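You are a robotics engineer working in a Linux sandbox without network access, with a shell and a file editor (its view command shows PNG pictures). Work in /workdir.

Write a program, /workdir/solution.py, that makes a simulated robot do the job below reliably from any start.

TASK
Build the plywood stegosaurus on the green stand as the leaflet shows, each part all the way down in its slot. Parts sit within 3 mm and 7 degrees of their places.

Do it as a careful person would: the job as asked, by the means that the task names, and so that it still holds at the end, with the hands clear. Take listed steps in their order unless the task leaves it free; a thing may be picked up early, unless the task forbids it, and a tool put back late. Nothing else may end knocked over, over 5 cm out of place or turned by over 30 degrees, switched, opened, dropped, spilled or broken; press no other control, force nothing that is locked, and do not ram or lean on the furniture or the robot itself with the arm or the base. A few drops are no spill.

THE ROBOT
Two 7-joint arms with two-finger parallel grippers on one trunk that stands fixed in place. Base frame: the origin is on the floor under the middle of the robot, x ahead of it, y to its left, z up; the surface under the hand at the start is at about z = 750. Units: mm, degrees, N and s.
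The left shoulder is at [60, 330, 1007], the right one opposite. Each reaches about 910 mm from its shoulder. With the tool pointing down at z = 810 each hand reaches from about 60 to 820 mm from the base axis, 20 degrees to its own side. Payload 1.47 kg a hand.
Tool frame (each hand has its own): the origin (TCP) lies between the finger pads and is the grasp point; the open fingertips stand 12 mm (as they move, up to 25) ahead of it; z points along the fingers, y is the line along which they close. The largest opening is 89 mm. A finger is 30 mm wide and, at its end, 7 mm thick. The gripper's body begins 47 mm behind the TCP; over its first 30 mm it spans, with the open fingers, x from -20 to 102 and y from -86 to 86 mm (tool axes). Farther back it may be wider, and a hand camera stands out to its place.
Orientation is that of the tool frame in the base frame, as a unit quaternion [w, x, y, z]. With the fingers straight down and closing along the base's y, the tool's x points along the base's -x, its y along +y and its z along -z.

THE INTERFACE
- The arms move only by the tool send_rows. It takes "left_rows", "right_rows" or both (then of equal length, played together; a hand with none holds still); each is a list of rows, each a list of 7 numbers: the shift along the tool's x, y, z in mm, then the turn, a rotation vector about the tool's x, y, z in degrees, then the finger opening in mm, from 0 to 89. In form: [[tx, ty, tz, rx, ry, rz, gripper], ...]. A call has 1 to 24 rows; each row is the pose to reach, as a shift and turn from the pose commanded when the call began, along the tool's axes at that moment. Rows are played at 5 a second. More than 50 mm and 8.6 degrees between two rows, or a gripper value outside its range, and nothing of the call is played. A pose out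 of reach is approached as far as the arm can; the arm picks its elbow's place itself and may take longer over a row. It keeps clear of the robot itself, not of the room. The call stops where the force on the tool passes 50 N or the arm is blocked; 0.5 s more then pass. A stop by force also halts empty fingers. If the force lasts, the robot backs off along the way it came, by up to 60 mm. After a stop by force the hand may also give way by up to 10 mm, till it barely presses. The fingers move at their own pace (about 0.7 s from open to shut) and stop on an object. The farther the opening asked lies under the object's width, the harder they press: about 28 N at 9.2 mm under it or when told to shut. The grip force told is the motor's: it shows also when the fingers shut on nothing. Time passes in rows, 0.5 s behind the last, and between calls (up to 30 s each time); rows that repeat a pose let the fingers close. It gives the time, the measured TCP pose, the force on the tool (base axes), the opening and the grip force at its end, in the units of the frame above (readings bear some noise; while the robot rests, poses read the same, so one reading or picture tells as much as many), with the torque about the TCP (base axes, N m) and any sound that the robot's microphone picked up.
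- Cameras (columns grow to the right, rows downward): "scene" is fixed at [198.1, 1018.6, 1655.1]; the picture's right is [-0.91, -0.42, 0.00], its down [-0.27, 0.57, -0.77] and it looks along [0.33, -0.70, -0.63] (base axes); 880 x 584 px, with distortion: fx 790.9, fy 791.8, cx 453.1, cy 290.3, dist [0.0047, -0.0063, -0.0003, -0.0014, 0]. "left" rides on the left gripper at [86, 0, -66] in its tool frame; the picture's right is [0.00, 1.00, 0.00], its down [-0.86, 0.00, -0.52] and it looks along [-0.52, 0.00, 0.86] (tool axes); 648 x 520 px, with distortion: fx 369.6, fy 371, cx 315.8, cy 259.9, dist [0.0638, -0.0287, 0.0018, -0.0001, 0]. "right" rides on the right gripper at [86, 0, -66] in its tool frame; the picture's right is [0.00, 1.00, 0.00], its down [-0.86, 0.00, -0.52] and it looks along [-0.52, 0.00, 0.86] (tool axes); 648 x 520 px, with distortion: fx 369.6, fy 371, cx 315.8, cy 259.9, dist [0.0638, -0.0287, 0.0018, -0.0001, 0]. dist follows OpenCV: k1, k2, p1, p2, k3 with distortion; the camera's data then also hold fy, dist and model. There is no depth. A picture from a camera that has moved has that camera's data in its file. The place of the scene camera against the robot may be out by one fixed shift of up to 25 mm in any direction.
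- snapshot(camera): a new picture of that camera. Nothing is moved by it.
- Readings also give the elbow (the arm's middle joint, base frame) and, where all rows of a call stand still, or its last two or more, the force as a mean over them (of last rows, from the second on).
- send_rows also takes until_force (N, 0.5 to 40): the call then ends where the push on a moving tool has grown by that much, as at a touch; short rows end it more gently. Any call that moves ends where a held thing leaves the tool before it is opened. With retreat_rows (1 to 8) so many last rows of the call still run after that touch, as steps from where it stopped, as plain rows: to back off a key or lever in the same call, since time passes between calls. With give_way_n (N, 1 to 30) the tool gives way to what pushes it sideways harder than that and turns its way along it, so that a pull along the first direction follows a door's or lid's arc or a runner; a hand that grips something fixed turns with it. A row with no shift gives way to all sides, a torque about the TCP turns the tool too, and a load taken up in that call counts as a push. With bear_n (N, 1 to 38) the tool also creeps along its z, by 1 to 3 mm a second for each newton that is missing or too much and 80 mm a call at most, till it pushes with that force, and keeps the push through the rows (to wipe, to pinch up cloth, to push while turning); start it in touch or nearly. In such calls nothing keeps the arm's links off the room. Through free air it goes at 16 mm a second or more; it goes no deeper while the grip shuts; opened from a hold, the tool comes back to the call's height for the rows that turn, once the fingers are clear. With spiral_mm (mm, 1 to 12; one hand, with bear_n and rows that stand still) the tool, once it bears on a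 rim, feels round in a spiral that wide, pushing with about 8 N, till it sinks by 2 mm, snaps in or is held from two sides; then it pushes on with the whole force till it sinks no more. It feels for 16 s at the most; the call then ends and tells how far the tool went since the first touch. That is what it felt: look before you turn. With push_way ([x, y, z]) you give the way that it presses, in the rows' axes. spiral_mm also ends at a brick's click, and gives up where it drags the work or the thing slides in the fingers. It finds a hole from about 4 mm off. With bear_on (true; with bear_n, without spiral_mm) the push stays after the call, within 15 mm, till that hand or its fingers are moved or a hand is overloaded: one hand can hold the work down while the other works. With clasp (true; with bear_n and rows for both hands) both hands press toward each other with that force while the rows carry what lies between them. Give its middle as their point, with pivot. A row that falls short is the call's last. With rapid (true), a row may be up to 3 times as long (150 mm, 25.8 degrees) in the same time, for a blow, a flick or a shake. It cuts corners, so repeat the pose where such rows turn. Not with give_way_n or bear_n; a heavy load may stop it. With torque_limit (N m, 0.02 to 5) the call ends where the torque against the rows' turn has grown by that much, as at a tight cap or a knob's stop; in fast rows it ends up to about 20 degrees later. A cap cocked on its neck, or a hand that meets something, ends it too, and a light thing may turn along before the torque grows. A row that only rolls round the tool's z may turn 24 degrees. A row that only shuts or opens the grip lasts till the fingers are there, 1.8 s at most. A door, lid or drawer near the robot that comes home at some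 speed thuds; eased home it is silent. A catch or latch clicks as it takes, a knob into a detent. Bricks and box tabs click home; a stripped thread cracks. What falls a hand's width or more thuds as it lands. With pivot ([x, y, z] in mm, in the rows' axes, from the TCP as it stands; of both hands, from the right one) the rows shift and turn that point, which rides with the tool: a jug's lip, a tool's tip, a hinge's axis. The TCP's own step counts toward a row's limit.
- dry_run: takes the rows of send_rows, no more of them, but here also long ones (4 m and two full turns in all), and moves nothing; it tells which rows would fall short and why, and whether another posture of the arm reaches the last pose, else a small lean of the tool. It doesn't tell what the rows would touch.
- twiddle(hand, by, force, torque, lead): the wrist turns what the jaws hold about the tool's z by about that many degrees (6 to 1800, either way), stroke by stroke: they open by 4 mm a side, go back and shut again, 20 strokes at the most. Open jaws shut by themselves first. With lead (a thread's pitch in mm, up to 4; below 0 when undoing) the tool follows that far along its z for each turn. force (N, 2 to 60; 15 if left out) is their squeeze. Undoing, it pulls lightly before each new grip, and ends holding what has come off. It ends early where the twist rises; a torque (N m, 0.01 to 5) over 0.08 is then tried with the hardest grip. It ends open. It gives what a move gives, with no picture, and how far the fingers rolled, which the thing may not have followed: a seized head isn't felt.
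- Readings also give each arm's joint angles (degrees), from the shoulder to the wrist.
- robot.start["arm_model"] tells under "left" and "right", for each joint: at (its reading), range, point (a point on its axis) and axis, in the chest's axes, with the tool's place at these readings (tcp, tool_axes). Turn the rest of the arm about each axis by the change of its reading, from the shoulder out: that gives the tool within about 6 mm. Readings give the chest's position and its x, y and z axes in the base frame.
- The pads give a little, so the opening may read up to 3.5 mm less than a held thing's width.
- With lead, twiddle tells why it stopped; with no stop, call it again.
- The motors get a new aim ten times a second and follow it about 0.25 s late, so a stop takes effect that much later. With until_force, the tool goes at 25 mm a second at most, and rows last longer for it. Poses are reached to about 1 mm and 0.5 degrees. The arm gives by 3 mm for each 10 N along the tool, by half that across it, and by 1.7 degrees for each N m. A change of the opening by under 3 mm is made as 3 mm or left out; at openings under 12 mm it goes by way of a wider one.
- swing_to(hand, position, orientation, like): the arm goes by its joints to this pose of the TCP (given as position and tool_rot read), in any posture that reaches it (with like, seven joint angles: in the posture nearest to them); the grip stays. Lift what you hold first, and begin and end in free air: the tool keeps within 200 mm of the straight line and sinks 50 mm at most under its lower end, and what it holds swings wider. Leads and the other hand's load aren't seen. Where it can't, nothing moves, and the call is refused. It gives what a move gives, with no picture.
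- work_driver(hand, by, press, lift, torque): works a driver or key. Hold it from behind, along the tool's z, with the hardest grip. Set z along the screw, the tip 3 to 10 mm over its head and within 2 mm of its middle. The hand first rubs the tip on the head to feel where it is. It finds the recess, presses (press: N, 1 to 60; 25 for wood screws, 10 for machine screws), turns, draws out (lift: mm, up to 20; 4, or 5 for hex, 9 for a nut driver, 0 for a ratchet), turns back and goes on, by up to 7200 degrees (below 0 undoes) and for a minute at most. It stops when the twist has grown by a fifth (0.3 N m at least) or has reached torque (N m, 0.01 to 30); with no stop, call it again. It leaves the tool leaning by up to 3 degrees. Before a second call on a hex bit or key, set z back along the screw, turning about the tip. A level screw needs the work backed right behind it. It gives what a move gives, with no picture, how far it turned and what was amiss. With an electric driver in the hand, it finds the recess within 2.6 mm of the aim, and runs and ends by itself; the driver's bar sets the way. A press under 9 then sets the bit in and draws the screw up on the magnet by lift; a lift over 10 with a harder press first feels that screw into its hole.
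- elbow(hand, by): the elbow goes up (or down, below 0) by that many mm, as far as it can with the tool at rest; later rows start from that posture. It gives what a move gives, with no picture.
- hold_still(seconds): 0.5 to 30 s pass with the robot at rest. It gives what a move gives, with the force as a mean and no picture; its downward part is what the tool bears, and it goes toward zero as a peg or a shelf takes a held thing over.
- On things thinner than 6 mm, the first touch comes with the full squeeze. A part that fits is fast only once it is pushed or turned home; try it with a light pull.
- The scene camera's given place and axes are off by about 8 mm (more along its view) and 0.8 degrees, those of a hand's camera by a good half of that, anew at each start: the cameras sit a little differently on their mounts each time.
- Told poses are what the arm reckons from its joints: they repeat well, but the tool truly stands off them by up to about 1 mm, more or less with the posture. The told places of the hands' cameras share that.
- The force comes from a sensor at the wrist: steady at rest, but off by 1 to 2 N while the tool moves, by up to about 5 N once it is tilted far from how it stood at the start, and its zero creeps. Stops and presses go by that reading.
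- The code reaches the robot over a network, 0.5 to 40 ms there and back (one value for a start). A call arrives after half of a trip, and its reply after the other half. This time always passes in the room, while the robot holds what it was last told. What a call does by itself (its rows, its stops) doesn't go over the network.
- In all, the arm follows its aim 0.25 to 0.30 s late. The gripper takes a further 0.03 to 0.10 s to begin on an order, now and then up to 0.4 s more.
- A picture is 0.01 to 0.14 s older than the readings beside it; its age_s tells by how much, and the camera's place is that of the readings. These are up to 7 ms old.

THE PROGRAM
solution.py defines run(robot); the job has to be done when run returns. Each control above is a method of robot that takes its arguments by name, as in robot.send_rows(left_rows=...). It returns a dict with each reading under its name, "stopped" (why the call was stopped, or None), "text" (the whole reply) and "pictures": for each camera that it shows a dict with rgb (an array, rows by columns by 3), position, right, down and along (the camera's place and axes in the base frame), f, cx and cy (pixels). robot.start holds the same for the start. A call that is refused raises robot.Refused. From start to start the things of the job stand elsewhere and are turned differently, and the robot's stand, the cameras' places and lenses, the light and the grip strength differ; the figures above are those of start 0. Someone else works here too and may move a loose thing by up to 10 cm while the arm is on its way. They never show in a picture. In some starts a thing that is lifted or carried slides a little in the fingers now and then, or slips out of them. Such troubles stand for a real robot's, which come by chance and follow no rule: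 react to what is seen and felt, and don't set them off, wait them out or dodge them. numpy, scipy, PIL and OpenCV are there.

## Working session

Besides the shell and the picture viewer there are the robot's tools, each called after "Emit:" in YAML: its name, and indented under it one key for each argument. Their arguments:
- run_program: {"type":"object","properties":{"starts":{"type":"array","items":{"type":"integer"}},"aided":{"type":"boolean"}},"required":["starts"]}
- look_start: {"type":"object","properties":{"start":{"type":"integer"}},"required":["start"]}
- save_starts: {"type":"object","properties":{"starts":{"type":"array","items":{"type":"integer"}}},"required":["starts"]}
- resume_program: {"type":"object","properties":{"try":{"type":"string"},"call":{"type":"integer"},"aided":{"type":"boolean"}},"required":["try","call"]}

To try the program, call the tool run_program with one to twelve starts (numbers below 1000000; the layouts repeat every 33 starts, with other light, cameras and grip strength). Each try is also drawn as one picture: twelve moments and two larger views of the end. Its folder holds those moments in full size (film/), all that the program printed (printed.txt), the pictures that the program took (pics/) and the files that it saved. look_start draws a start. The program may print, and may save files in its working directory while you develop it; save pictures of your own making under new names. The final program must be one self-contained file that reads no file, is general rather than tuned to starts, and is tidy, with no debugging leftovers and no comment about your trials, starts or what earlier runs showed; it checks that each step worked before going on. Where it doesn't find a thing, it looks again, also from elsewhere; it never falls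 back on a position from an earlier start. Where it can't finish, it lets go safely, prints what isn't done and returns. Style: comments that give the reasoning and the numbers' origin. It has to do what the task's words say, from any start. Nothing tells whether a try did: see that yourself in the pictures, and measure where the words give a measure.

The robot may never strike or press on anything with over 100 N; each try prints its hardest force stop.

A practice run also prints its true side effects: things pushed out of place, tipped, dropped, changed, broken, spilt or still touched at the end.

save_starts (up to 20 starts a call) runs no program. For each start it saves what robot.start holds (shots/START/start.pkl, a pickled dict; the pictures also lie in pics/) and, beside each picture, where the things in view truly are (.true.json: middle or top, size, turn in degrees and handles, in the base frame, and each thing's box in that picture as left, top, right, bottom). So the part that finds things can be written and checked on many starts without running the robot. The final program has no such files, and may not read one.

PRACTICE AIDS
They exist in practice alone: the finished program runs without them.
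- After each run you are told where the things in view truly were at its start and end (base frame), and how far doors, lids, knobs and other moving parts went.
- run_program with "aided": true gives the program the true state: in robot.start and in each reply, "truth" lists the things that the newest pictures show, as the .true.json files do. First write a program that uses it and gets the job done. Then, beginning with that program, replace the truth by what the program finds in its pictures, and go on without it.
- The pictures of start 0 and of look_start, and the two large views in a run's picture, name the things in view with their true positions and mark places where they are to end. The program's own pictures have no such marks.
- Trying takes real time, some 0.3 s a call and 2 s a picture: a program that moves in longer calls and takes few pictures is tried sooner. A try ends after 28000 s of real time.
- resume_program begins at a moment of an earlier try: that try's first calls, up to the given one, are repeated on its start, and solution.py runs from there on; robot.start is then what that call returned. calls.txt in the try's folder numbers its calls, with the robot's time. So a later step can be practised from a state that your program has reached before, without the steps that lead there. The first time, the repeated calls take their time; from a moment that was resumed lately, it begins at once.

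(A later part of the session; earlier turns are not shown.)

```bash
cd /workdir && sed -n 900,1330p solution.py
```

```text
def box_distance(boxes, points):
    """The least distance of any point to any box; below 0 where one is inside."""
    if not len(points):
        return np.inf
    out = np.maximum(boxes[:, None, 0::2] - points, points - boxes[:, None, 1::2])
    return (np.linalg.norm(np.maximum(out, 0), axis=-1) + np.minimum(out.max(-1), 0)).min()


def box_corners(boxes):
    return boxes[:, list(itertools.product((0, 1), (2, 3), (4, 5)))].reshape(-1, 3)


@functools.cache
def hand_dots(gap):
    return np.vstack([box(*sides, "hand").dots() for sides in hand_boxes(gap)])


def link_points(chain, joints):
    """Points along the middle of the arm, from the shoulder to the back of the hand."""
    tool, points, _ = chain.forward(joints)
    bends = [points[0], points[3], points[4], carry(tool, (0, 0, -235)), carry(tool, (0, 0, -190))]
    return np.vstack([np.linspace(a, b, n) for a, b, n in zip(bends, bends[1:], (8, 10, 3, 2))])


class Space:
    """What one arm, with what it holds, has to keep clear of at this moment."""

    def __init__(self, arm, things):
        self.arm, self.boxes = arm, hand_boxes(arm.gap)
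        self.dots = np.vstack([np.zeros((0, 3))] + [carry(body.pose, body.dots)
                                                    for body in things if body is not arm.held])
        if arm.held:
            inside = carry(arm.held.local, arm.held.corners)
            self.boxes = np.vstack([self.boxes, np.c_[inside.min(0), inside.max(0)].ravel()])
        self.corners = box_corners(self.boxes)

    def opened(self, gap):
        """The same space for an empty hand that is open this far."""
        space = copy.copy(self)
        space.boxes = hand_boxes(gap)
        space.corners = box_corners(space.boxes)
        return space

    def around(self, point):
        """Forget what a hand at this point can't touch, which makes checks faster."""
        self.dots = self.dots[np.linalg.norm(self.dots - point, axis=1) < 230]
        return self

    def other(self):
        """Points on the other hand, and along its column and arm; also where it has reserved room."""
        other = self.arm.other
        stations, dots = other.reserved or [(other.pose, other.joints)], hand_dots(round(other.gap))[::9]
        if other.held:
            dots = np.vstack([dots, carry(other.held.local, other.held.dots[::3])])
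        column = other.chain.shoulder + list(itertools.product((-35, 35), (-35, 35), (30, -60, -150)))
        return (np.vstack([carry(pose, dots) for pose, _ in stations]),
                np.vstack([column] + [link_points(other.chain, joints) for _, joints in stations]))

    def apart(self):
        """The room to keep from the other arm; one that already stands closer may still leave."""
        return min(ROOM_BETWEEN_HANDS, self.to_arms(self.arm.pose, self.arm.joints) - 2)

    def hand_distance(self, pose, points, most=50.0):
        points = carry(inverse(pose), points)
        near = ((points > self.corners.min(0) - most) & (points < self.corners.max(0) + most)).all(1)
        return min(box_distance(self.boxes, points[near]), most)

    def to_things(self, pose, most=30.0):
        """The room between the hand and the table or anything on it, if it is less than most."""
        return min(self.hand_distance(pose, self.dots, most), carry(pose, self.corners)[:, 2].min() - TABLE)

    def to_arms(self, pose, joints):
        """The room between the two arms, and between this one's links and what is on the table."""
        (dots, other_links), links = self.other, link_points(self.arm.chain, joints)
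        lowest = links[:, 2].min() - LINK_RADIUS
        crowd = np.vstack([self.dots[self.dots[:, 2] > lowest - 50], dots])
        return min(lowest - TABLE, cdist(links, crowd).min() - LINK_RADIUS,
                   cdist(links, other_links).min() - 2 * LINK_RADIUS, self.hand_distance(pose, dots),
                   self.hand_distance(pose, other_links, 50 + LINK_RADIUS) - LINK_RADIUS)

    def fits(self, pose, joints, room=ROOM):
        return joints is not None and self.to_things(pose) > room and self.to_arms(pose, joints) > self.apart

    def follow(self, start, joints, goal, room=ROOM):
        """The joint angles at the end of a straight move, or None if it can't be made."""
        for pose in between(start, goal, 20, 8):
            joints = None if joints is None else self.arm.chain.solve(pose, joints)
            if not self.fits(pose, joints, room):
                return None
        return joints

    def sweep(self, first, last):
        """Whether a swing by the joints is clear; it is given more room than a straight move."""
        count = int(np.abs(last - first).max() / 3) + 2
        return all(self.fits(self.arm.chain.forward(joints)[0], joints, ROOM + 10)
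                   for joints in np.linspace(first, last, count))


def raised(arm, pose, height, least_pull=0.0):
    """The pose that much higher, drawn toward the shoulder as far as needed to be in reach."""
    inward = unit((arm.chain.shoulder - pose[:3, 3]) * (1, 1, 0))
    for pull in least_pull + np.linspace(0, height, 6):
        high = shift(*(inward * pull + (0, 0, height))) @ pose
        if arm.chain.solve(high) is not None:
            break
    return high


def ways_up(space, pose, joints, room):
    """Poses a straight move away that are above all things, even shifted ones, with their joints."""
    needed = max(CROSSING - carry(pose, space.corners)[:, 2].min(), 0)
    for extra, pull in ((0, 0), (50, 0), (40, 90), (120, 0), (120, 160), (200, 80)):
        high = raised(space.arm, pose, needed + extra, pull)
        there = space.follow(pose, joints, high, room)
        if there is not None:
            yield high, there
    if joints is not None and needed < 60:
        yield pose, joints


def pairs(firsts, seconds):
    """All pairs from two slow generators, those of their early items first."""
    known = [], []
    for first, second in itertools.zip_longest(firsts, seconds):
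        if first:
            known[0].append(first)
            yield from ((first, other) for other in known[1])
        if second:
            known[1].append(second)
            yield from ((other, second) for other in known[0])


def plan_way(arm, goal, things):
    """A clear way to the goal, as a function that goes there, or None.

    All but short ways lead up, across and down. An empty hand crosses by a swing, which also sets
    the elbow right again; a part is carried straight where the joints allow it.
    """
    space, (apart, askew) = Space(arm, things), distance(arm.pose, goal)
    if apart < 1.5 and askew < 0.5:
        return lambda: True
    leaving, coming = (min(ROOM, space.to_things(pose) - 1.5) for pose in (arm.pose, goal))
    # As low as the racks and the holder, something unforeseen may be in the way: there the hand feels.
    care = {"until_force": 15} if carry(goal, space.corners)[:, 2].min() < TABLE + 70 else {}
    if apart < 130 and askew < 25:
        if space.follow(arm.pose, arm.joints, goal, min(leaving, coming)) is not None:
            return lambda: arm.move(goal, **care)
    for (up, first), (down, last) in pairs(ways_up(space, arm.pose, arm.joints, leaving),
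                                           ways_up(space, goal, arm.chain.solve(goal), coming)):
        if arm.held and space.follow(down, space.follow(up, first, down), goal, coming) is not None:
            return lambda: arm.move(up, down) and arm.move(goal, **care)
        if space.sweep(first, last):
            return lambda: arm.move(up) and arm.swing(down, last) and arm.move(goal, **care)
    return None


def resting_pose(arm):
    """Out of the other arm's way, even at the model's near end: high up, and out to the side."""
    return shift(arm.chain.shoulder[0] + 270, 1.5 * arm.chain.shoulder[1], TABLE + 290) @ turn(z=180) @ DOWN


def wriggle_out(arm, things):
    """Get an arm out of a posture that no planned way leads from; whether it has moved.

    The robot may know a way up that is out of bounds here. Then any clear swing will do that
    brings the joints nearer to where they are at rest.
    """
    space, rest = Space(arm, things), arm.chain.solve(resting_pose(arm))
    room = min(ROOM, space.to_things(arm.pose) - 1.5)
    lifts = (shift(z=height) @ arm.pose for height in np.arange(15, CROSSING + 40 - arm.pose[2, 3], 15))
    arm.move(*itertools.takewhile(lambda pose: space.fits(pose, arm.joints, room), lifts), speed=100)
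    shares = np.random.default_rng(0).uniform(-0.2, 1, (60, 7))
    for joints in arm.joints + shares * (rest - arm.joints):
        if arm.chain.ease(joints) > JOINT_MARGIN and space.sweep(arm.joints, joints):
            if arm.swing(arm.chain.forward(joints)[0], joints):
                return True
    return False


def go_to_rest(arm, things):
    """Whether the arm gets out of the way."""
    for _ in range(3):
        way = plan_way(arm, resting_pose(arm), things)
        if way and way():
            return True
        if not wriggle_out(arm, things):
            break
    return False


def travel(arm, goals, things):
    """Take the hand to the first goal that there is a way to; whether it got there.

    goals is a function, as the choice changes once an arm has gone to rest to make room.
    An arm that has reserved room is at work and stays.
    """
    for resting in (None, arm.other, arm, arm.other):
        if resting and (resting.reserved or not go_to_rest(resting, things)):
            continue
        ways = (plan_way(arm, goal, things) for goal in itertools.islice(goals(), 5))
        way = next(filter(None, ways), None)
        if way and (way() or arm.stopped):
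            return not arm.stopped
    return False


# ----------------------------------------------------------------------------------------------
# Finding the stand and the racks: footprints on a colour map of the table, then an edge fit
# ----------------------------------------------------------------------------------------------

CELL = 3.0  # mm a cell of the map
MAP_X, MAP_Y = np.arange(220, 960, CELL), np.arange(-600, 760, CELL)  # all that the arms can reach
VIEW_LEEWAY = (0.7, 0.7, 0.7, 0.1, 0.1, 0.1)  # the tool stands off its told pose by up to 1 mm
MOUNT_LEEWAY = (5, 5, 8, 0.6, 0.6, 0.6)  # a good half of the scene camera's 8 mm and 0.8 degrees


def on_table(mm, degrees):
    """The leeway of something that stands on the table."""
    return mm, mm, 0, 0, 0, degrees


def table_grey(tones):
    """The bare table is the palest hue of which there is much, whatever cast the camera has."""
    pale = tones[np.abs(tones[:, 1:]).max(1) < 0.5]
    return np.median(pale, 0) if len(pale) else np.zeros(3)


def table_tones(view, points):
    """The colours at these points (rows, columns, 3) against the table's grey, and which are seen."""
    camera = view.enter()
    pixels = view.project(points)
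    seen = view.shows(pixels) & ((points - camera[:3, 3]) @ camera[:3, 2] > 50)
    seen[seen] = cast(camera[:3, 3], unit(points[seen] - camera[:3, 3]), view.hands)[1] < 0
    tones = sample(view.tones, np.clip(pixels, -9, 999))
    return tones - table_grey(tones[seen]), seen


def colour_maps(views):
    """How green, how dark brown and how bare each cell of the table looks, over all views."""
    points = np.dstack([*np.meshgrid(MAP_X, MAP_Y), np.full((len(MAP_Y), len(MAP_X)), TABLE + 10)])
    sums, count = np.zeros((3, *points.shape[:2]), np.float32), np.zeros(points.shape[:2], np.float32)
    for view in views:
        tones, seen = table_tones(view, points)
        green = tones[..., 2] > 0.6
        wooden = (tones[..., 1] > 0.5) & ~green
        rack = wooden & (tones[..., 2] < 0.05)  # plywood and the floor are yellower
        sums += np.array([green, rack, ~green & ~wooden & (tones[..., 0] > -0.9)]) * seen
        count += seen
    return dict(zip(("green", "rack", "table"), sums / np.maximum(count, 1)))


def footprint_matches(body, maps, things, count=4):
    """The poses at which the body's base is filled with its colour and has bare table all round."""
    base = body.slabs[0]
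    colour = maps[list(PAINTS)[base.face]].copy()
    for other in things:
        if other.parent is None and other is not body:
            cells = (carry(other.pose, other.corners)[:, :2] - (MAP_X[0], MAP_Y[0])) / CELL
            cv2.fillPoly(colour, [cv2.convexHull(np.rint(cells).astype(np.int32))], 0)
    half = int(np.abs(base.outline).max() * 1.42 / CELL) + 6
    best, turned = np.full(colour.shape, -9.0), np.zeros(colour.shape)
    for angle in range(0, 180, 5):
        outline = base.outline @ turn(z=angle)[:2, :2].T / CELL + half
        inside = cv2.fillPoly(np.zeros((2 * half + 1,) * 2, np.float32), [np.rint(outline).astype(int)], 1)
        rim = cv2.dilate(inside, np.ones((9, 9))) - inside
        score = (cv2.filter2D(colour - 0.5 * maps["table"], -1, inside / inside.sum())
                 + cv2.filter2D(0.5 * maps["table"] - colour, -1, rim / rim.sum()))
        turned[score > best], best = angle, np.maximum(best, score)
    poses = []
    for _ in range(count):
        row, column = np.unravel_index(best.argmax(), best.shape)
        poses.append(shift(MAP_X[column], MAP_Y[row], TABLE) @ turn(z=turned[row, column]))
        cv2.circle(best, (int(column), int(row)), 15, -9.0, -1)
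    return poses


def locate(body, load, views, maps, things):
    """Place the stand or a rack, with the parts on it as its load. True if it was found."""
    before, results = body.local, []
    # The cameras' mounts may not be fitted yet, so each view may be off by itself.
    free = {body: on_table(10, 5), **{view.tool: (3, 3, 3, 0.3, 0.3, 0.3) for view in views}}
    # What stands on a rack smears its footprint, so the fit also starts a little to either side.
    for pose, aside, angle in itertools.product(footprint_matches(body, maps, things), (0, 14, -14), (0, 180)):
        body.local = pose @ shift(y=aside) @ turn(z=angle)
        fit = Fit(views, [body] + load, things, free, (14, 9, 5, 3), spacing=6)
        found, total = fit.count(tolerance=1.8)
        results.append((found / (total + 60), body.local))  # a corner alone proves nothing
        fit.undo()
        if angle and max(share for share, _ in results) > 0.68:
            break
    share, pose = max(results, key=lambda result: result[0])
    body.local = pose if share > 0.6 else before
    return share > 0.6


def locate_leaflet(holder, views, things):
    """The leaflet, behind the holder, to keep clear of; taken as wider if its sides don't show."""
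    board, results = Body("leaflet", leaflet_slabs()), []
    for aside, behind, angle in itertools.product(range(-120, 121, 40), (50, 85), (-8, 8)):
        board.local = holder.pose @ shift(aside, behind) @ turn(z=angle)
        fit = Fit(views, [board], things, {board: on_table(30, 10)}, (25, 15, 8, 4), spacing=12)
        results.append((fit.matched(tolerance=2.5), board.local))
    share, pose = max(results, key=lambda result: result[0])
    return Body("leaflet", leaflet_slabs(0 if share > 0.65 else 60), local=pose)


# ----------------------------------------------------------------------------------------------
# The bench: what is known to be where, and looking at it
# ----------------------------------------------------------------------------------------------

# Views of the whole table from 430 mm away: hand, spot looked at, bearing and elevation.
SURVEYS = [[("left", 620, 380, 180, 88), ("right", 620, -230, 180, 88),
            ("left", 640, 120, 170, 70), ("right", 680, -30, 195, 62)],
           [("left", 480, 420, 180, 75), ("right", 480, -300, 180, 75),
            ("left", 430, 150, 110, 72), ("right", 430, -50, 250, 72),
            ("left", 700, 480, 200, 65), ("right", 700, -330, 160, 65)]]
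WELL_MATCHED = 0.5  # a share of the edges: shadows cost up to 0.4, and chance alone gives less than that


class Bench:
    """Both arms and everything on the table."""

    def __init__(self, robot):
        self.arms = {side: Arm(robot, side) for side in ("left", "right")}
        self.arms["left"].other, self.arms["right"].other = self.arms["right"], self.arms["left"]
        self.stand = Body("stand", stand_slabs())
        self.racks = {name: Body(name, slabs) for name, (slabs, _) in RACKS.items()}
        self.parts = [Body(kind, part_slabs(kind), self.racks[name], shift(*place))
                      for name, (_, layout) in RACKS.items() for kind, *place in layout]
        self.parts.append(Body("skull", part_slabs("skull")))  # it counts as loose, and is searched for
        self.found = []  # the stand, the racks and loose parts, once their place is known
        self.leaflet = None

    def family(self, root):
        """A thing with all that it carries."""
        return [root] + [part for part in self.parts if root in part.lineage()[1:]]

    @property
    def things(self):
        return ([body for root in self.found for body in self.family(root)]
                + [arm.held for arm in self.arms.values() if arm.held])

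    @property
    def obstacles(self):
        return self.things + ([self.leaflet] if self.leaflet else [])

    def holder(self, part):
        return next((arm for arm in self.arms.values() if arm.held is part), None)

    def nearest_arms(self, point):
        return sorted(self.arms.values(), key=lambda arm: np.linalg.norm(arm.chain.shoulder - point))

    def lose(self, part):
        """The part is no longer known to be anywhere; its pose tells where to begin to look."""
        part.put(part.pose)
        self.found = [root for root in self.found if root is not part]

    def go(self, arm, goal):
        """Take a hand to a pose, clear of all that is known."""
        if not travel(arm, lambda: [goal], self.obstacles):
            raise Failed(f"the {arm.side} hand didn't get through")

    def view_from(self, arm, poses):
        """A picture from the first of these poses that can be got to, or None. Shut fingers hide much."""
        if not travel(arm, poses, self.obstacles):
            return None
        arm.set_fingers(arm.opening if arm.held else WIDE_OPEN)
        return arm.look()

    def views_from_above(self, spots):
        """Pictures for one list of SURVEYS."""
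        views = []
        for side, x, y, bearing, elevation in spots:
            poses = [self.arms[side].aimed((x, y, TABLE), 430, bearing + off, elevation) for off in (0, 20, -20)]
            views.append(self.view_from(self.arms[side], lambda: poses))
        return [view for view in views if view]

    def survey(self, wanted):
        """Find the stand or racks from high up; what is missed is looked for from elsewhere."""
        views = []
        for spots in SURVEYS:
            views += self.views_from_above(spots)
            maps = colour_maps(views)
            for root in list(wanted):
                if locate(root, self.family(root)[1:], views, maps, self.things):
                    wanted.remove(root)
                    self.found += [root] * (root not in self.found)
            if not wanted:
                return views
        raise Failed(f"the {wanted[0].name} can't be found")

    def viewpoints(self, arm, points, choices):
        """Clear tool poses for these choices (see Arm.aimed); first those that show most points."""
        space, target, poor = Space(arm, self.obstacles), points.mean(0), []
        space = space if arm.held else space.opened(WIDE_OPEN)
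        screens = [body for body in self.things if body is not arm.held]
        screens.append(arm.other.shape(Body("tool", local=arm.other.pose)))
        for choice in choices:
            pose = arm.aimed(target, *choice)
            joints = arm.chain.solve(pose)
            if (joints is not None and space.to_things(pose) > ROOM + 12
                    and space.to_arms(pose, joints) > ROOM_BETWEEN_HANDS + 12):
                eye = (pose @ arm.mount.local)[:3, 3]
                far = cast(eye, unit(points - eye), screens)[0]
                shown = np.mean(far > np.linalg.norm(points - eye, axis=1) - 8)
                if shown > 0.7:
                    yield pose
                else:
                    poor.append((shown, pose))
        yield from (pose for _, pose in sorted(poor, key=lambda view: -view[0]))

    def look_at(self, arm, points, choices):
        """A picture that shows these points, or None."""
        return self.view_from(arm, lambda: self.viewpoints(arm, points, choices))

    def check(self, root, view, slack=6):
        """Follow a thing that may have shifted a little. If it isn't there, it is sought: False."""
        fit = Fit([view] if view else [], self.family(root), self.things,
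                  {root: on_table(slack, slack / 3)}, (2 * slack, slack, 4, 2), spacing=5)
        if fit.matched(tolerance=1.8) > WELL_MATCHED:
            return True
        fit.undo()
        self.survey([root])
        return False

    def update(self, views):
        """Bring the stand and the racks up to date, which shift by a little as they are worked on."""
```

```bash
cd /workdir && sed -n 1330,1750p solution.py
```

```text
        """Bring the stand and the racks up to date, which shift by a little as they are worked on."""
        free = {root: on_table(2, 0.7) for root in self.found if root not in self.parts}
        free.update({view.tool: VIEW_LEEWAY for view in views})
        Fit(views, self.things, [], free, (8, 4, 2), spacing=6)

    def calibrate(self, views):
        """Fit the cameras' mounts, which sit off their told places, along with the things seen."""
        free = {root: on_table(10, 3) for root in self.found}
        free.update({view.tool: VIEW_LEEWAY for view in views})
        free.update({arm.mount: MOUNT_LEEWAY for arm in self.arms.values()})
        return Fit(views, self.things, [], free, (12, 7, 4, 2), spacing=6)

    def calibration_views(self):
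        """The bare stand from all round: only turning the hand shows where its camera sits."""
        views, spots = [], carry(self.stand.pose, [(x, 0, 20) for x in (-LEGS_AT, 0, LEGS_AT)])
        for side, sign in (("left", 1), ("right", -1)):
            for away, bearing, elevation, roll in ((230, 0, 60, 180), (250, 90, 35, 180), (230, 150, 50, 180),
                                                   (250, -80, 65, 180), (330, 120, 85, 0)):
                choices = [(away, sign * (bearing + off), elevation + up, roll)
                           for up in (0, 10) for off in (0, 20, -20, 40, -40)]
                views.append(self.look_at(self.arms[side], spots, choices))
            self.go(self.arms[side], resting_pose(self.arms[side]))
        return [view for view in views if view]


# ----------------------------------------------------------------------------------------------
# Searching for a loose part, which may lie any way: poses are tried against the colours of its faces
# and rim where nothing known explains them, and the best are handed to the edge fit
# ----------------------------------------------------------------------------------------------

LOOSE = (4, 4, 4, 6, 6, 6)  # how far a pose that comes from colours alone may be off


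def misfit(tones, paint, darkest, lightest):
    """0 to 1: how badly this paint, shaded within these bounds, explains tones (against the table's).

    Shade deepens a hue by up to a third but hardly changes its angle. The angle of the plywood's
    faces is only 12 degrees off that of their rims and of the racks.
    """
    brightness, *hue = LOG_PAINTS[paint] @ TONES
    strength, light = np.hypot(*hue), tones[..., 0] - brightness
    off = (tones[..., 1] + 1j * tones[..., 2]) * np.exp(-1j * np.arctan2(hue[1], hue[0])) - strength
    errors = ((light - np.clip(light, darkest, lightest)) / 0.15,
              (off.real - np.clip(off.real, 0, np.clip(-0.5 * light, 0, 0.35))) / (0.1 + 0.1 * strength),
              off.imag / (0.04 + 0.03 * strength))
    return np.minimum(sum(error ** 2 for error in errors) / 9, 1)


class Evidence:
    """How much better (-1 to 1) a slab's face and its rim explain a view's colours than known things do."""

    def __init__(self, view, slab, scene):
        self.view, self.camera = view, view.enter()
        tones, valid = view.tones[::2, ::2], view.valid[::2, ::2]
        pixels = 2 * np.indices(valid.shape)[::-1].reshape(2, -1).T
        far, owner, known, normal = cast(self.camera[:3, 3], view.rays(pixels), scene + view.hands)
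        self.far, owner, known, level = (a.reshape(valid.shape) for a in (far, owner, known, normal[:, 2] > 0.7))
        tones = tones - table_grey(tones[owner < 0])
        unexplained = np.ones(valid.shape)
        for paint, flat in itertools.product(np.unique(known), (True, False)):
            there = ndimage.binary_dilation((known == paint) & (level == flat), np.ones((3, 3)))
            motley = paint in (PAINT["label"], PAINT["paper"], PAINT["hand"])
            errors = 0 if motley else misfit(tones[there], paint, *((-0.9, 0.35) if flat else (-1.5, 0.1)))
            unexplained[there] = np.minimum(unexplained[there], errors)
        scores = np.array([unexplained - misfit(tones, paint, -1.2, 0.25) for paint in (slab.face, slab.side)])
        # The floor is wooden too, but what shows of it runs out of the picture.
        patches = ndimage.label((scores.max(0) > 0.3) & (owner < 0) | ~valid)[0]
        self.scores = scores * ~np.isin(patches, np.unique(patches[~valid]))

    def at(self, points):
        """Both scores where these points would show; 0 if they would be hidden."""
        seen = carry(inverse(self.camera), points)
        pixels = np.clip(self.view.pixels(seen) + 1, 0, self.view.size - 1).astype(int)
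        column, row = np.moveaxis(pixels // 2, -1, 0)
        return self.scores[:, row, column] * (np.linalg.norm(seen, axis=-1) < self.far[row, column] + 5)


def hot_spots(evidence, centre, reach, step):
    """Up to three clouds of points that more than one view takes for the part, the largest first."""
    grid = np.moveaxis(np.mgrid[centre[0] - reach:centre[0] + reach:step, centre[1] - reach:centre[1] + reach:step,
                                TABLE + 3:TABLE + 170:step], 0, -1)
    votes = sum((each.at(grid).max(0) for each in evidence), np.zeros(grid.shape[:3]))
    weight = np.where(votes > 1.1, votes, 0)
    clouds, count = ndimage.label(ndimage.binary_dilation(weight > 0, np.ones((3, 3, 3))))
    sizes = ndimage.sum(weight ** 2, clouds, range(1, count + 1))
    return [grid[(clouds == number + 1) & (weight > 0)] for number in np.argsort(-sizes)[:3]]


def likely_poses(part, evidence, cloud):
    """Poses in which the part covers the most evidence, by varying the best ones again and again."""
    slab, random = part.slabs[0], np.random.default_rng(0)
    area, length = len(slab.grid(1)), np.linalg.norm(slab.runs, axis=1).sum()
    face = slab.lifted(slab.grid(np.sqrt(area / 60)), [0])
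    rim = slab.rim(0.5)[::int(length / 12)]
    outward = slab.lifted(slab.outward[cdist(rim, slab.outline + slab.runs / 2).argmin(1)], [0])
    middle, size = face.mean(0), np.ptp(face, axis=0).max()
    spots = np.vstack([face, slab.lifted(rim, [0])]) - middle

    def merit(turns, places):
        axes, total = turns.as_matrix(), 0
        points = spots @ axes.transpose(0, 2, 1) + places[:, None]
        for each in evidence:
            eye = np.einsum("hi,hij->hj", unit(each.camera[:3, 3] - places), axes)
            near_side = points[:, :len(face)] + (slab.high * np.sign(eye[:, 1:2]) * axes[:, :, 1])[:, None]
            total = (total + np.abs(eye[:, 1]) * each.at(near_side)[0].mean(1) + length * thickness(part) / area
                     * (np.maximum(eye @ outward.T, 0) * each.at(points[:, len(face):])[1]).mean(1))
        return total - 0.1 * np.maximum(TABLE - points[..., 2].min(1), 0)

    # A third of the first tries lie about flat, a third stand about upright, a third are anyhow.
    angles = random.uniform(-180, 180, (6000, 3))
    angles[:2000, 1] = random.choice((-90, 90), 2000) + random.normal(0, 10, 2000)
    angles[2000:4000, :2] = random.normal(0, 10, (2000, 2))
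    turns = Rotation.from_euler("yxz", angles, degrees=True)
    places = (cloud[random.integers(len(cloud), size=len(angles))] + cloud.mean(0)) / 2
    best = np.argsort(-merit(turns, places))[:120]
    turns, places = turns[best], places[best]
    for spread in np.geomspace(7, 1, 14):
        parents = np.repeat(np.arange(len(places)), 16)
        noise = random.normal(0, spread, (len(parents), 6)) * (np.arange(len(parents)) % 16 > 0)[:, None]
        turns = turns[parents] * Rotation.from_rotvec(noise[:, :3] * (2, 120 / size, 120 / size), degrees=True)
        places = places[parents] + 0.6 * noise[:, 3:]
        merits = merit(turns, places).reshape(-1, 16)
        best = (16 * np.arange(len(merits)) + merits.argmax(1))[np.argsort(-merits.max(1))]
        turns, places = turns[best], places[best]
    poses = []
    for axes, place in zip(turns.as_matrix(), places):
        pose = from_axes(place, axes.T) @ shift(*-middle)
        if all(np.hypot(*distance(ways_round(part, pose, other)[0], pose)) > 12 for other in poses):
            poses.append(pose)
    return poses[:8]


def seek(bench, part, views, spot):
    """Find the part near a spot in these views. True if it is found, and then it counts as loose.

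    Parts are much alike, so a pose counts only where a view shows something that isn't yet known.
    """
    best, slab = (0, part.pose), part.slabs[0]
    bench.lose(part)
    evidence = [Evidence(view, slab, bench.obstacles) for view in views]
    for cloud in hot_spots(evidence, spot, 230, 5):
        for pose in likely_poses(part, evidence, cloud):
            part.local = pose
            share = Fit(views, [part], bench.things, {part: LOOSE}, (9, 5, 3, 2), spacing=3).matched()
            face = carry(part.pose, slab.lifted(slab.grid(3), [0]))
            if share > max(best[0], 0.45) and any(each.at(face).max(0).mean() > 0.33 for each in evidence):
                best = share, part.local
        if best[0] > 0.6:
            break
    part.local = best[1]
    bench.found += [part] * bool(best[0])
    return bool(best[0])


def views_round(bench, spot):
    """Pictures of a spot from above and, low enough to show upright faces, from four sides."""
    views, points = [], spot + np.array([(0, 0, 0), (30, 0, 0), (-30, 0, 0), (0, 30, 0), (0, -30, 0)])
    for bearing, elevation in ((180, 80), (135, 42), (45, 48), (-45, 48), (-135, 42)):
        choices = [(away, bearing + off, min(elevation + up, 90), roll) for roll in (180, 0) for up in (0, 12, 24)
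                   for away in (290, 360) for off in (0, 25, -25)]
        looks = (bench.look_at(arm, points, choices) for arm in bench.nearest_arms(spot))
        views += itertools.islice(filter(None, looks), 1)
    bench.update(views)
    return views


def search(bench, part):
    """Look for a loose part round where it was last known to be, then all over the table."""
    bench.lose(part)

    def spots():
        yield np.r_[part.middle[:2], TABLE + 25]
        views = [view for spots in SURVEYS for view in bench.views_from_above(spots)]
        bench.update(views)
        evidence = [Evidence(view, part.slabs[0], bench.obstacles) for view in views]
        yield from (cloud.mean(0) for cloud in hot_spots(evidence, (MAP_X.mean(), MAP_Y.mean()), 680, 8))

    for spot in spots():
        views = views_round(bench, spot)
        if seek(bench, part, views, spot):
            break
    else:
        raise Failed(f"the {part.name} can't be found")

    # What fell may have knocked a neighbour over.
    neighbours = [other for other in bench.parts if other.parent in bench.racks.values()
                  and np.linalg.norm(other.middle - part.middle) < 150]
    if neighbours:
        fit = Fit(views, neighbours, bench.things, {other: IN_RACK for other in neighbours})
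        for other in list(filter(fit.lacks, neighbours)):
            seek(bench, other, views, spot)


def recheck(bench, part, view):
    """Follow a loose part by the little that the hand's own view may differ from the earlier ones."""
    fit = Fit([view], [part], bench.things, {part: (1, 1, 1, 1, 1, 1)}, (8, 4, 2), spacing=3)
    # A rim has the racks' colour, so from above little may show of a part that stands on one.
    if fit.matched(tolerance=1.8) < 0.4:
        fit.undo()
    if fit.matched(tolerance=1.8) < 0.2 and fit.count()[1] > 40:
        raise Failed(f"the {part.name} is no longer where it was")


# ----------------------------------------------------------------------------------------------
# Bringing the stand into reach. Each rack is in reach of one arm only, so the stand has to be where
# both can work on it: crosswise in front of the robot. At 110 mm it is too wide to grip; it is pushed.
# ----------------------------------------------------------------------------------------------

WORK_X, WORK_Y, WORK_HEADING = 440.0, 30.0, -90.0  # both hands reach head and tail there, upright
NEAREST_X = 310.0  # nothing is pushed nearer to the robot, as the table ends 30 mm or more from there
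RUN_UP = 12.0  # the fingers come down this far from the stand


def stand_pushes():
    """Each push as the hand's pose in the stand's frame and the stand's motion per mm.

    The open fingers touch at two points 96 mm apart, so the stand keeps square with the hand.
    That holds for straight pushes, and for turns about a point 170 mm from its middle.
    """
    hand = shift(z=4 + finger_lead(WIDE_OPEN)) @ DOWN
    for half in (0, 180):
        side, end = turn(z=half + 90), turn(z=half)
        for slant in (0, 20, -20):
            yield side @ shift(x=-70) @ hand, np.r_[(side @ turn(z=slant))[:2, 0], 0]
        yield end @ shift(x=-143) @ hand, np.r_[end[:2, 0], 0]
        for way in (1, -1):
            yield side @ shift(-70, -52 * way) @ hand, np.r_[side[:2, 0], way * np.degrees(1 / 170)]


def pushed(motion, length):
    """Where the stand gets to, in its own frame, after that many mm."""
    angle = motion[2] * length
    chord = length * np.sinc(angle / 360)
    return turn(z=angle / 2) @ shift(*(motion[:2] * chord)) @ turn(z=angle / 2)


def stand_room(pose, dots):
    """The distance from the stand's rim (a box with corners of radius 30) to the nearest dot."""
    out = np.maximum(np.abs(carry(inverse(pose), dots)[:, :2]) - (105, 25), 0)
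    return np.linalg.norm(out, axis=1).min() - 30


def work_place(dots):
    """The free place nearest to the best one, with room round it for head and tail too."""
    def demerit(offset):
        pose = shift(WORK_X + offset[0], WORK_Y + offset[1], TABLE) @ turn(z=WORK_HEADING)
        room = min(stand_room(pose @ shift(x), dots) for x in (-100, 0, 40))
        return np.hypot(*offset) + 10 * max(40 - room, 0), pose
    return min(map(demerit, itertools.product(range(-60, 61, 20), range(-60, 101, 20))),
               key=lambda result: result[0])[1]


def plan_push(bench, stand, goal, others):
    """The first push of a short series that takes the stand to the goal: the arm and its poses.

    A best-first search; a push is checked only when its turn comes, as checking is the slow part.
    """
    dots = np.vstack([carry(body.pose, body.dots) for body in others])
    dots = dots[dots[:, 2] < TABLE + 60]
    spaces = [Space(arm, others).opened(WIDE_OPEN) for arm in bench.arms.values()]
    rim = bench.stand.slabs[0].corners()
    pushes = list(itertools.product(stand_pushes(), (12, 25, 50, 90, 140, 200)))

    def remaining(pose):
        return (np.linalg.norm(pose[:2, 3] - goal[:2, 3])
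                + 2.5 * abs(wrap(heading(pose) - heading(goal))))

    def carry_out(pose, hand, motion, length):
        """The arm that can make this push, with its poses; or None."""
        way = [pose @ pushed(motion, mm) for mm in np.linspace(0, length, length // 25 + 2)]
        # Neither other things nor the table's edge may come too near, or nearer than they are.
        rooms = np.array([(stand_room(at, dots) - 10, carry(at, rim)[:, 0].min() - NEAREST_X) for at in way])
        if (rooms < np.minimum(rooms[0] - 2, 0)).any():
            return None
        nearer = sorted(spaces, key=lambda space: np.linalg.norm(space.arm.chain.shoulder - (pose @ hand)[:3, 3]))
        for space, half in itertools.product(nearer, (0, 180)):
            poses = [at @ turn(z=half) for at in [pose @ hand @ shift(x=RUN_UP)] + [at @ hand for at in way]]
            joints = None
            for at in [shift(z=60) @ poses[0]] + poses:
                joints = space.arm.chain.solve(at, joints) if space.to_things(at) > 3.5 else None
                if joints is None:
                    break
            else:
                return space.arm, poses
        return None

    queue, seen, order = [(0, 0, 0, stand, None, None)], set(), itertools.count(1)
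    while queue and len(seen) < 600:
        _, _, spent, pose, push, first = heapq.heappop(queue)
        after = pose @ pushed(push[0][1], push[1]) if push else pose
        cell = (*np.rint(after[:2, 3] / 15), round(heading(after) / 5))
        step = cell not in seen and (push is None or carry_out(pose, *push[0], push[1]))
        if not step:
            continue
        seen.add(cell)
        first = first or (push and step)
        if push and remaining(after) < 18:
            return first
        for (hand, motion), length in pushes:
            cost = spent + 45 + remaining(after @ pushed(motion, length))
            heapq.heappush(queue, (cost, next(order), spent + 45, after, ((hand, motion), length), first))
    return None


def sight_stand(bench, arms, slack):
    """Look where the stand is now, with the first of these arms that gets a view of it."""
    rim = carry(bench.stand.pose, [(x, y, 20) for x, y in bench.stand.slabs[0].outline])
    choices = [(away, bearing, elevation, 180) for away, elevation in ((330, 70), (400, 80))
               for bearing in (0, 60, -60, 120, -120)]
    views = (bench.look_at(arm, rim, choices) for arm in arms)
    return bench.check(bench.stand, next(filter(None, views), None), slack)


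def bring_stand(bench):
    """Push, look and plan anew, till the stand is within 22 mm and 6 degrees of the work place."""
    stand = bench.stand
    for _ in range(20):
        others = [body for body in bench.obstacles if stand not in body.lineage()]
        goal = work_place(np.vstack([carry(body.pose, body.dots) for body in others]))
        apart, askew = distance(stand.pose, goal)
        if apart < 22 and askew < 6:
            return
        push = plan_push(bench, stand.pose, goal, others)
        if push is None:
            break
        arm, poses = push
        bench.go(arm.other, resting_pose(arm.other))
        bench.go(arm, shift(z=60) @ poses[0])
        # The hand rises as it pushes: pads that bear down on the stand's side wedge it to the table.
        if arm.move(poses[0], until_force=8):
            rises = np.linspace(0, 8, len(poses) - 1)
            arm.move(*(shift(z=rise) @ pose for rise, pose in zip(rises, poses[1:])), until_force=30)
            reached = arm.pose @ inverse(poses[1]) @ stand.pose
            stand.put(shift(*reached[:2, 3], TABLE) @ turn(z=heading(reached)))
            arm.move(arm.pose @ inverse(poses[1]) @ poses[0])
        arm.move(shift(z=60) @ arm.pose)
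        sight_stand(bench, (arm, arm.other), slack=10)
    if apart > 100 or askew > 20:
        raise Failed("the stand can't be brought into reach of both hands")


# ----------------------------------------------------------------------------------------------
# Choosing grips. A part goes into the model held by its faces, from above. One that can't be taken
# like that, as it lies flat, is taken by its rim and handed to the other hand.
# ----------------------------------------------------------------------------------------------

UP = np.array([0.0, 0.0, 1.0])
# The fingers open by this much more than a part's width: to come down round it, and to let go.
WAY_IN, WAY_OUT = 15.0, 9.0
PAD = np.mgrid[-14:15:2, 0:1, -29:0:2].reshape(3, -1).T  # the end of a pad, 4 mm^2 a point
STEEP = 0.45  # the hand has to point downward by at least this sine
TILTS = (0, 10, -10, 20, -20, 30, -30, 40, -40)


class Grip:
    """A way to hold a part: the fingertips' pose in its frame, its width between them, and a rating."""

    def __init__(self, tips, width, flaws=0.0):
        self.tips, self.width, self.flaws = tips, width, flaws
        self.tool = tips @ shift(z=-finger_lead(width))

    def both_ways(self):
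        """With the camera on the one side or on the other."""
        return [Grip(self.tips @ turn(z=half), self.width, self.flaws) for half in (180, 0)]


def thickness(part):
    return np.ptp(part.corners[:, 1])


def pad_area(part, tips):
    return 4 * part.slabs[0].covers(carry(tips, PAD)[:, [0, 2]]).sum()


def top_grips(part, tilt):
    """Grips on the faces from above, with the hand tilted so far in the part's plane; best first.

    What counts is the area under the pads, and that they are near the middle. The spots beside the
    middle are for ribs and rings, whose tops end up only 3 to 7 mm above the backbone's.
    """
    outline, grips = part.slabs[0].outline, []
    top = outline[np.abs(outline[:, 0]) < 40, 1].max()
    for x, depth in itertools.product((0, 10, -10, 20.5, -20.5, 23, -23, 26, -26), range(8, 33, 2)):
        tips = shift(x, 0, top - depth) @ turn(y=tilt) @ DOWN
        area = pad_area(part, tips)
        if area > 90:
            grips.append((min(area, 550) - 8 * abs(x) - 2 * depth, Grip(tips, thickness(part))))
    return [grip for _, grip in sorted(grips, key=lambda rated: -rated[0])]


def face_grips(part):
    """Grips on the faces from all round, for a part that leans on something."""
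    rim = part.slabs[0].lifted(part.slabs[0].rim(2), [0])
    for angle in range(0, 360, 15):
        frame = turn(y=angle) @ DOWN
        across, _, along = carry(inverse(frame), rim).T
        for x, depth in itertools.product(np.arange(across.min(), across.max(), 8), (18, 12)):
            tips = frame @ shift(x, 0, along[np.abs(across - x) < 15].min(initial=999) + depth)
            if pad_area(part, tips) > 110:
                yield Grip(tips, thickness(part))


def pinch(rim):
    """What closing pads meet of these rim points (fingertips' frame): from and to along y, and askew.

    None if it would squirt out: where the two touches aren't opposite within 12 degrees, or where
    the rim runs outward by more than that within 2 mm of a pad's edge.
    """
    inside, beside = (rim[(np.abs(rim[:, 0]) < half) & (rim[:, 2] < front)]
                      for half, front in ((13, -0.5), (17, 2)))
    if not len(inside):
        return None
    low, high = inside[:, 1].min(), inside[:, 1].max()
    first, second = inside[inside[:, 1] < low + 0.4, 0], inside[inside[:, 1] > high - 0.4, 0]
    skew = max(first.min() - second.max(), second.min() - first.max())
    steady = skew < 0.2 * (high - low) and np.ptp(beside[:, 1]) < high - low + 0.85
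    return (low, high, max(skew, -4) / (high - low)) if steady and 12 < high - low < WIDE_OPEN - WAY_IN else None


def rim_grips(part):
    """Grips across the rim from the part's upper face, the fingertips level with its lower one."""
```

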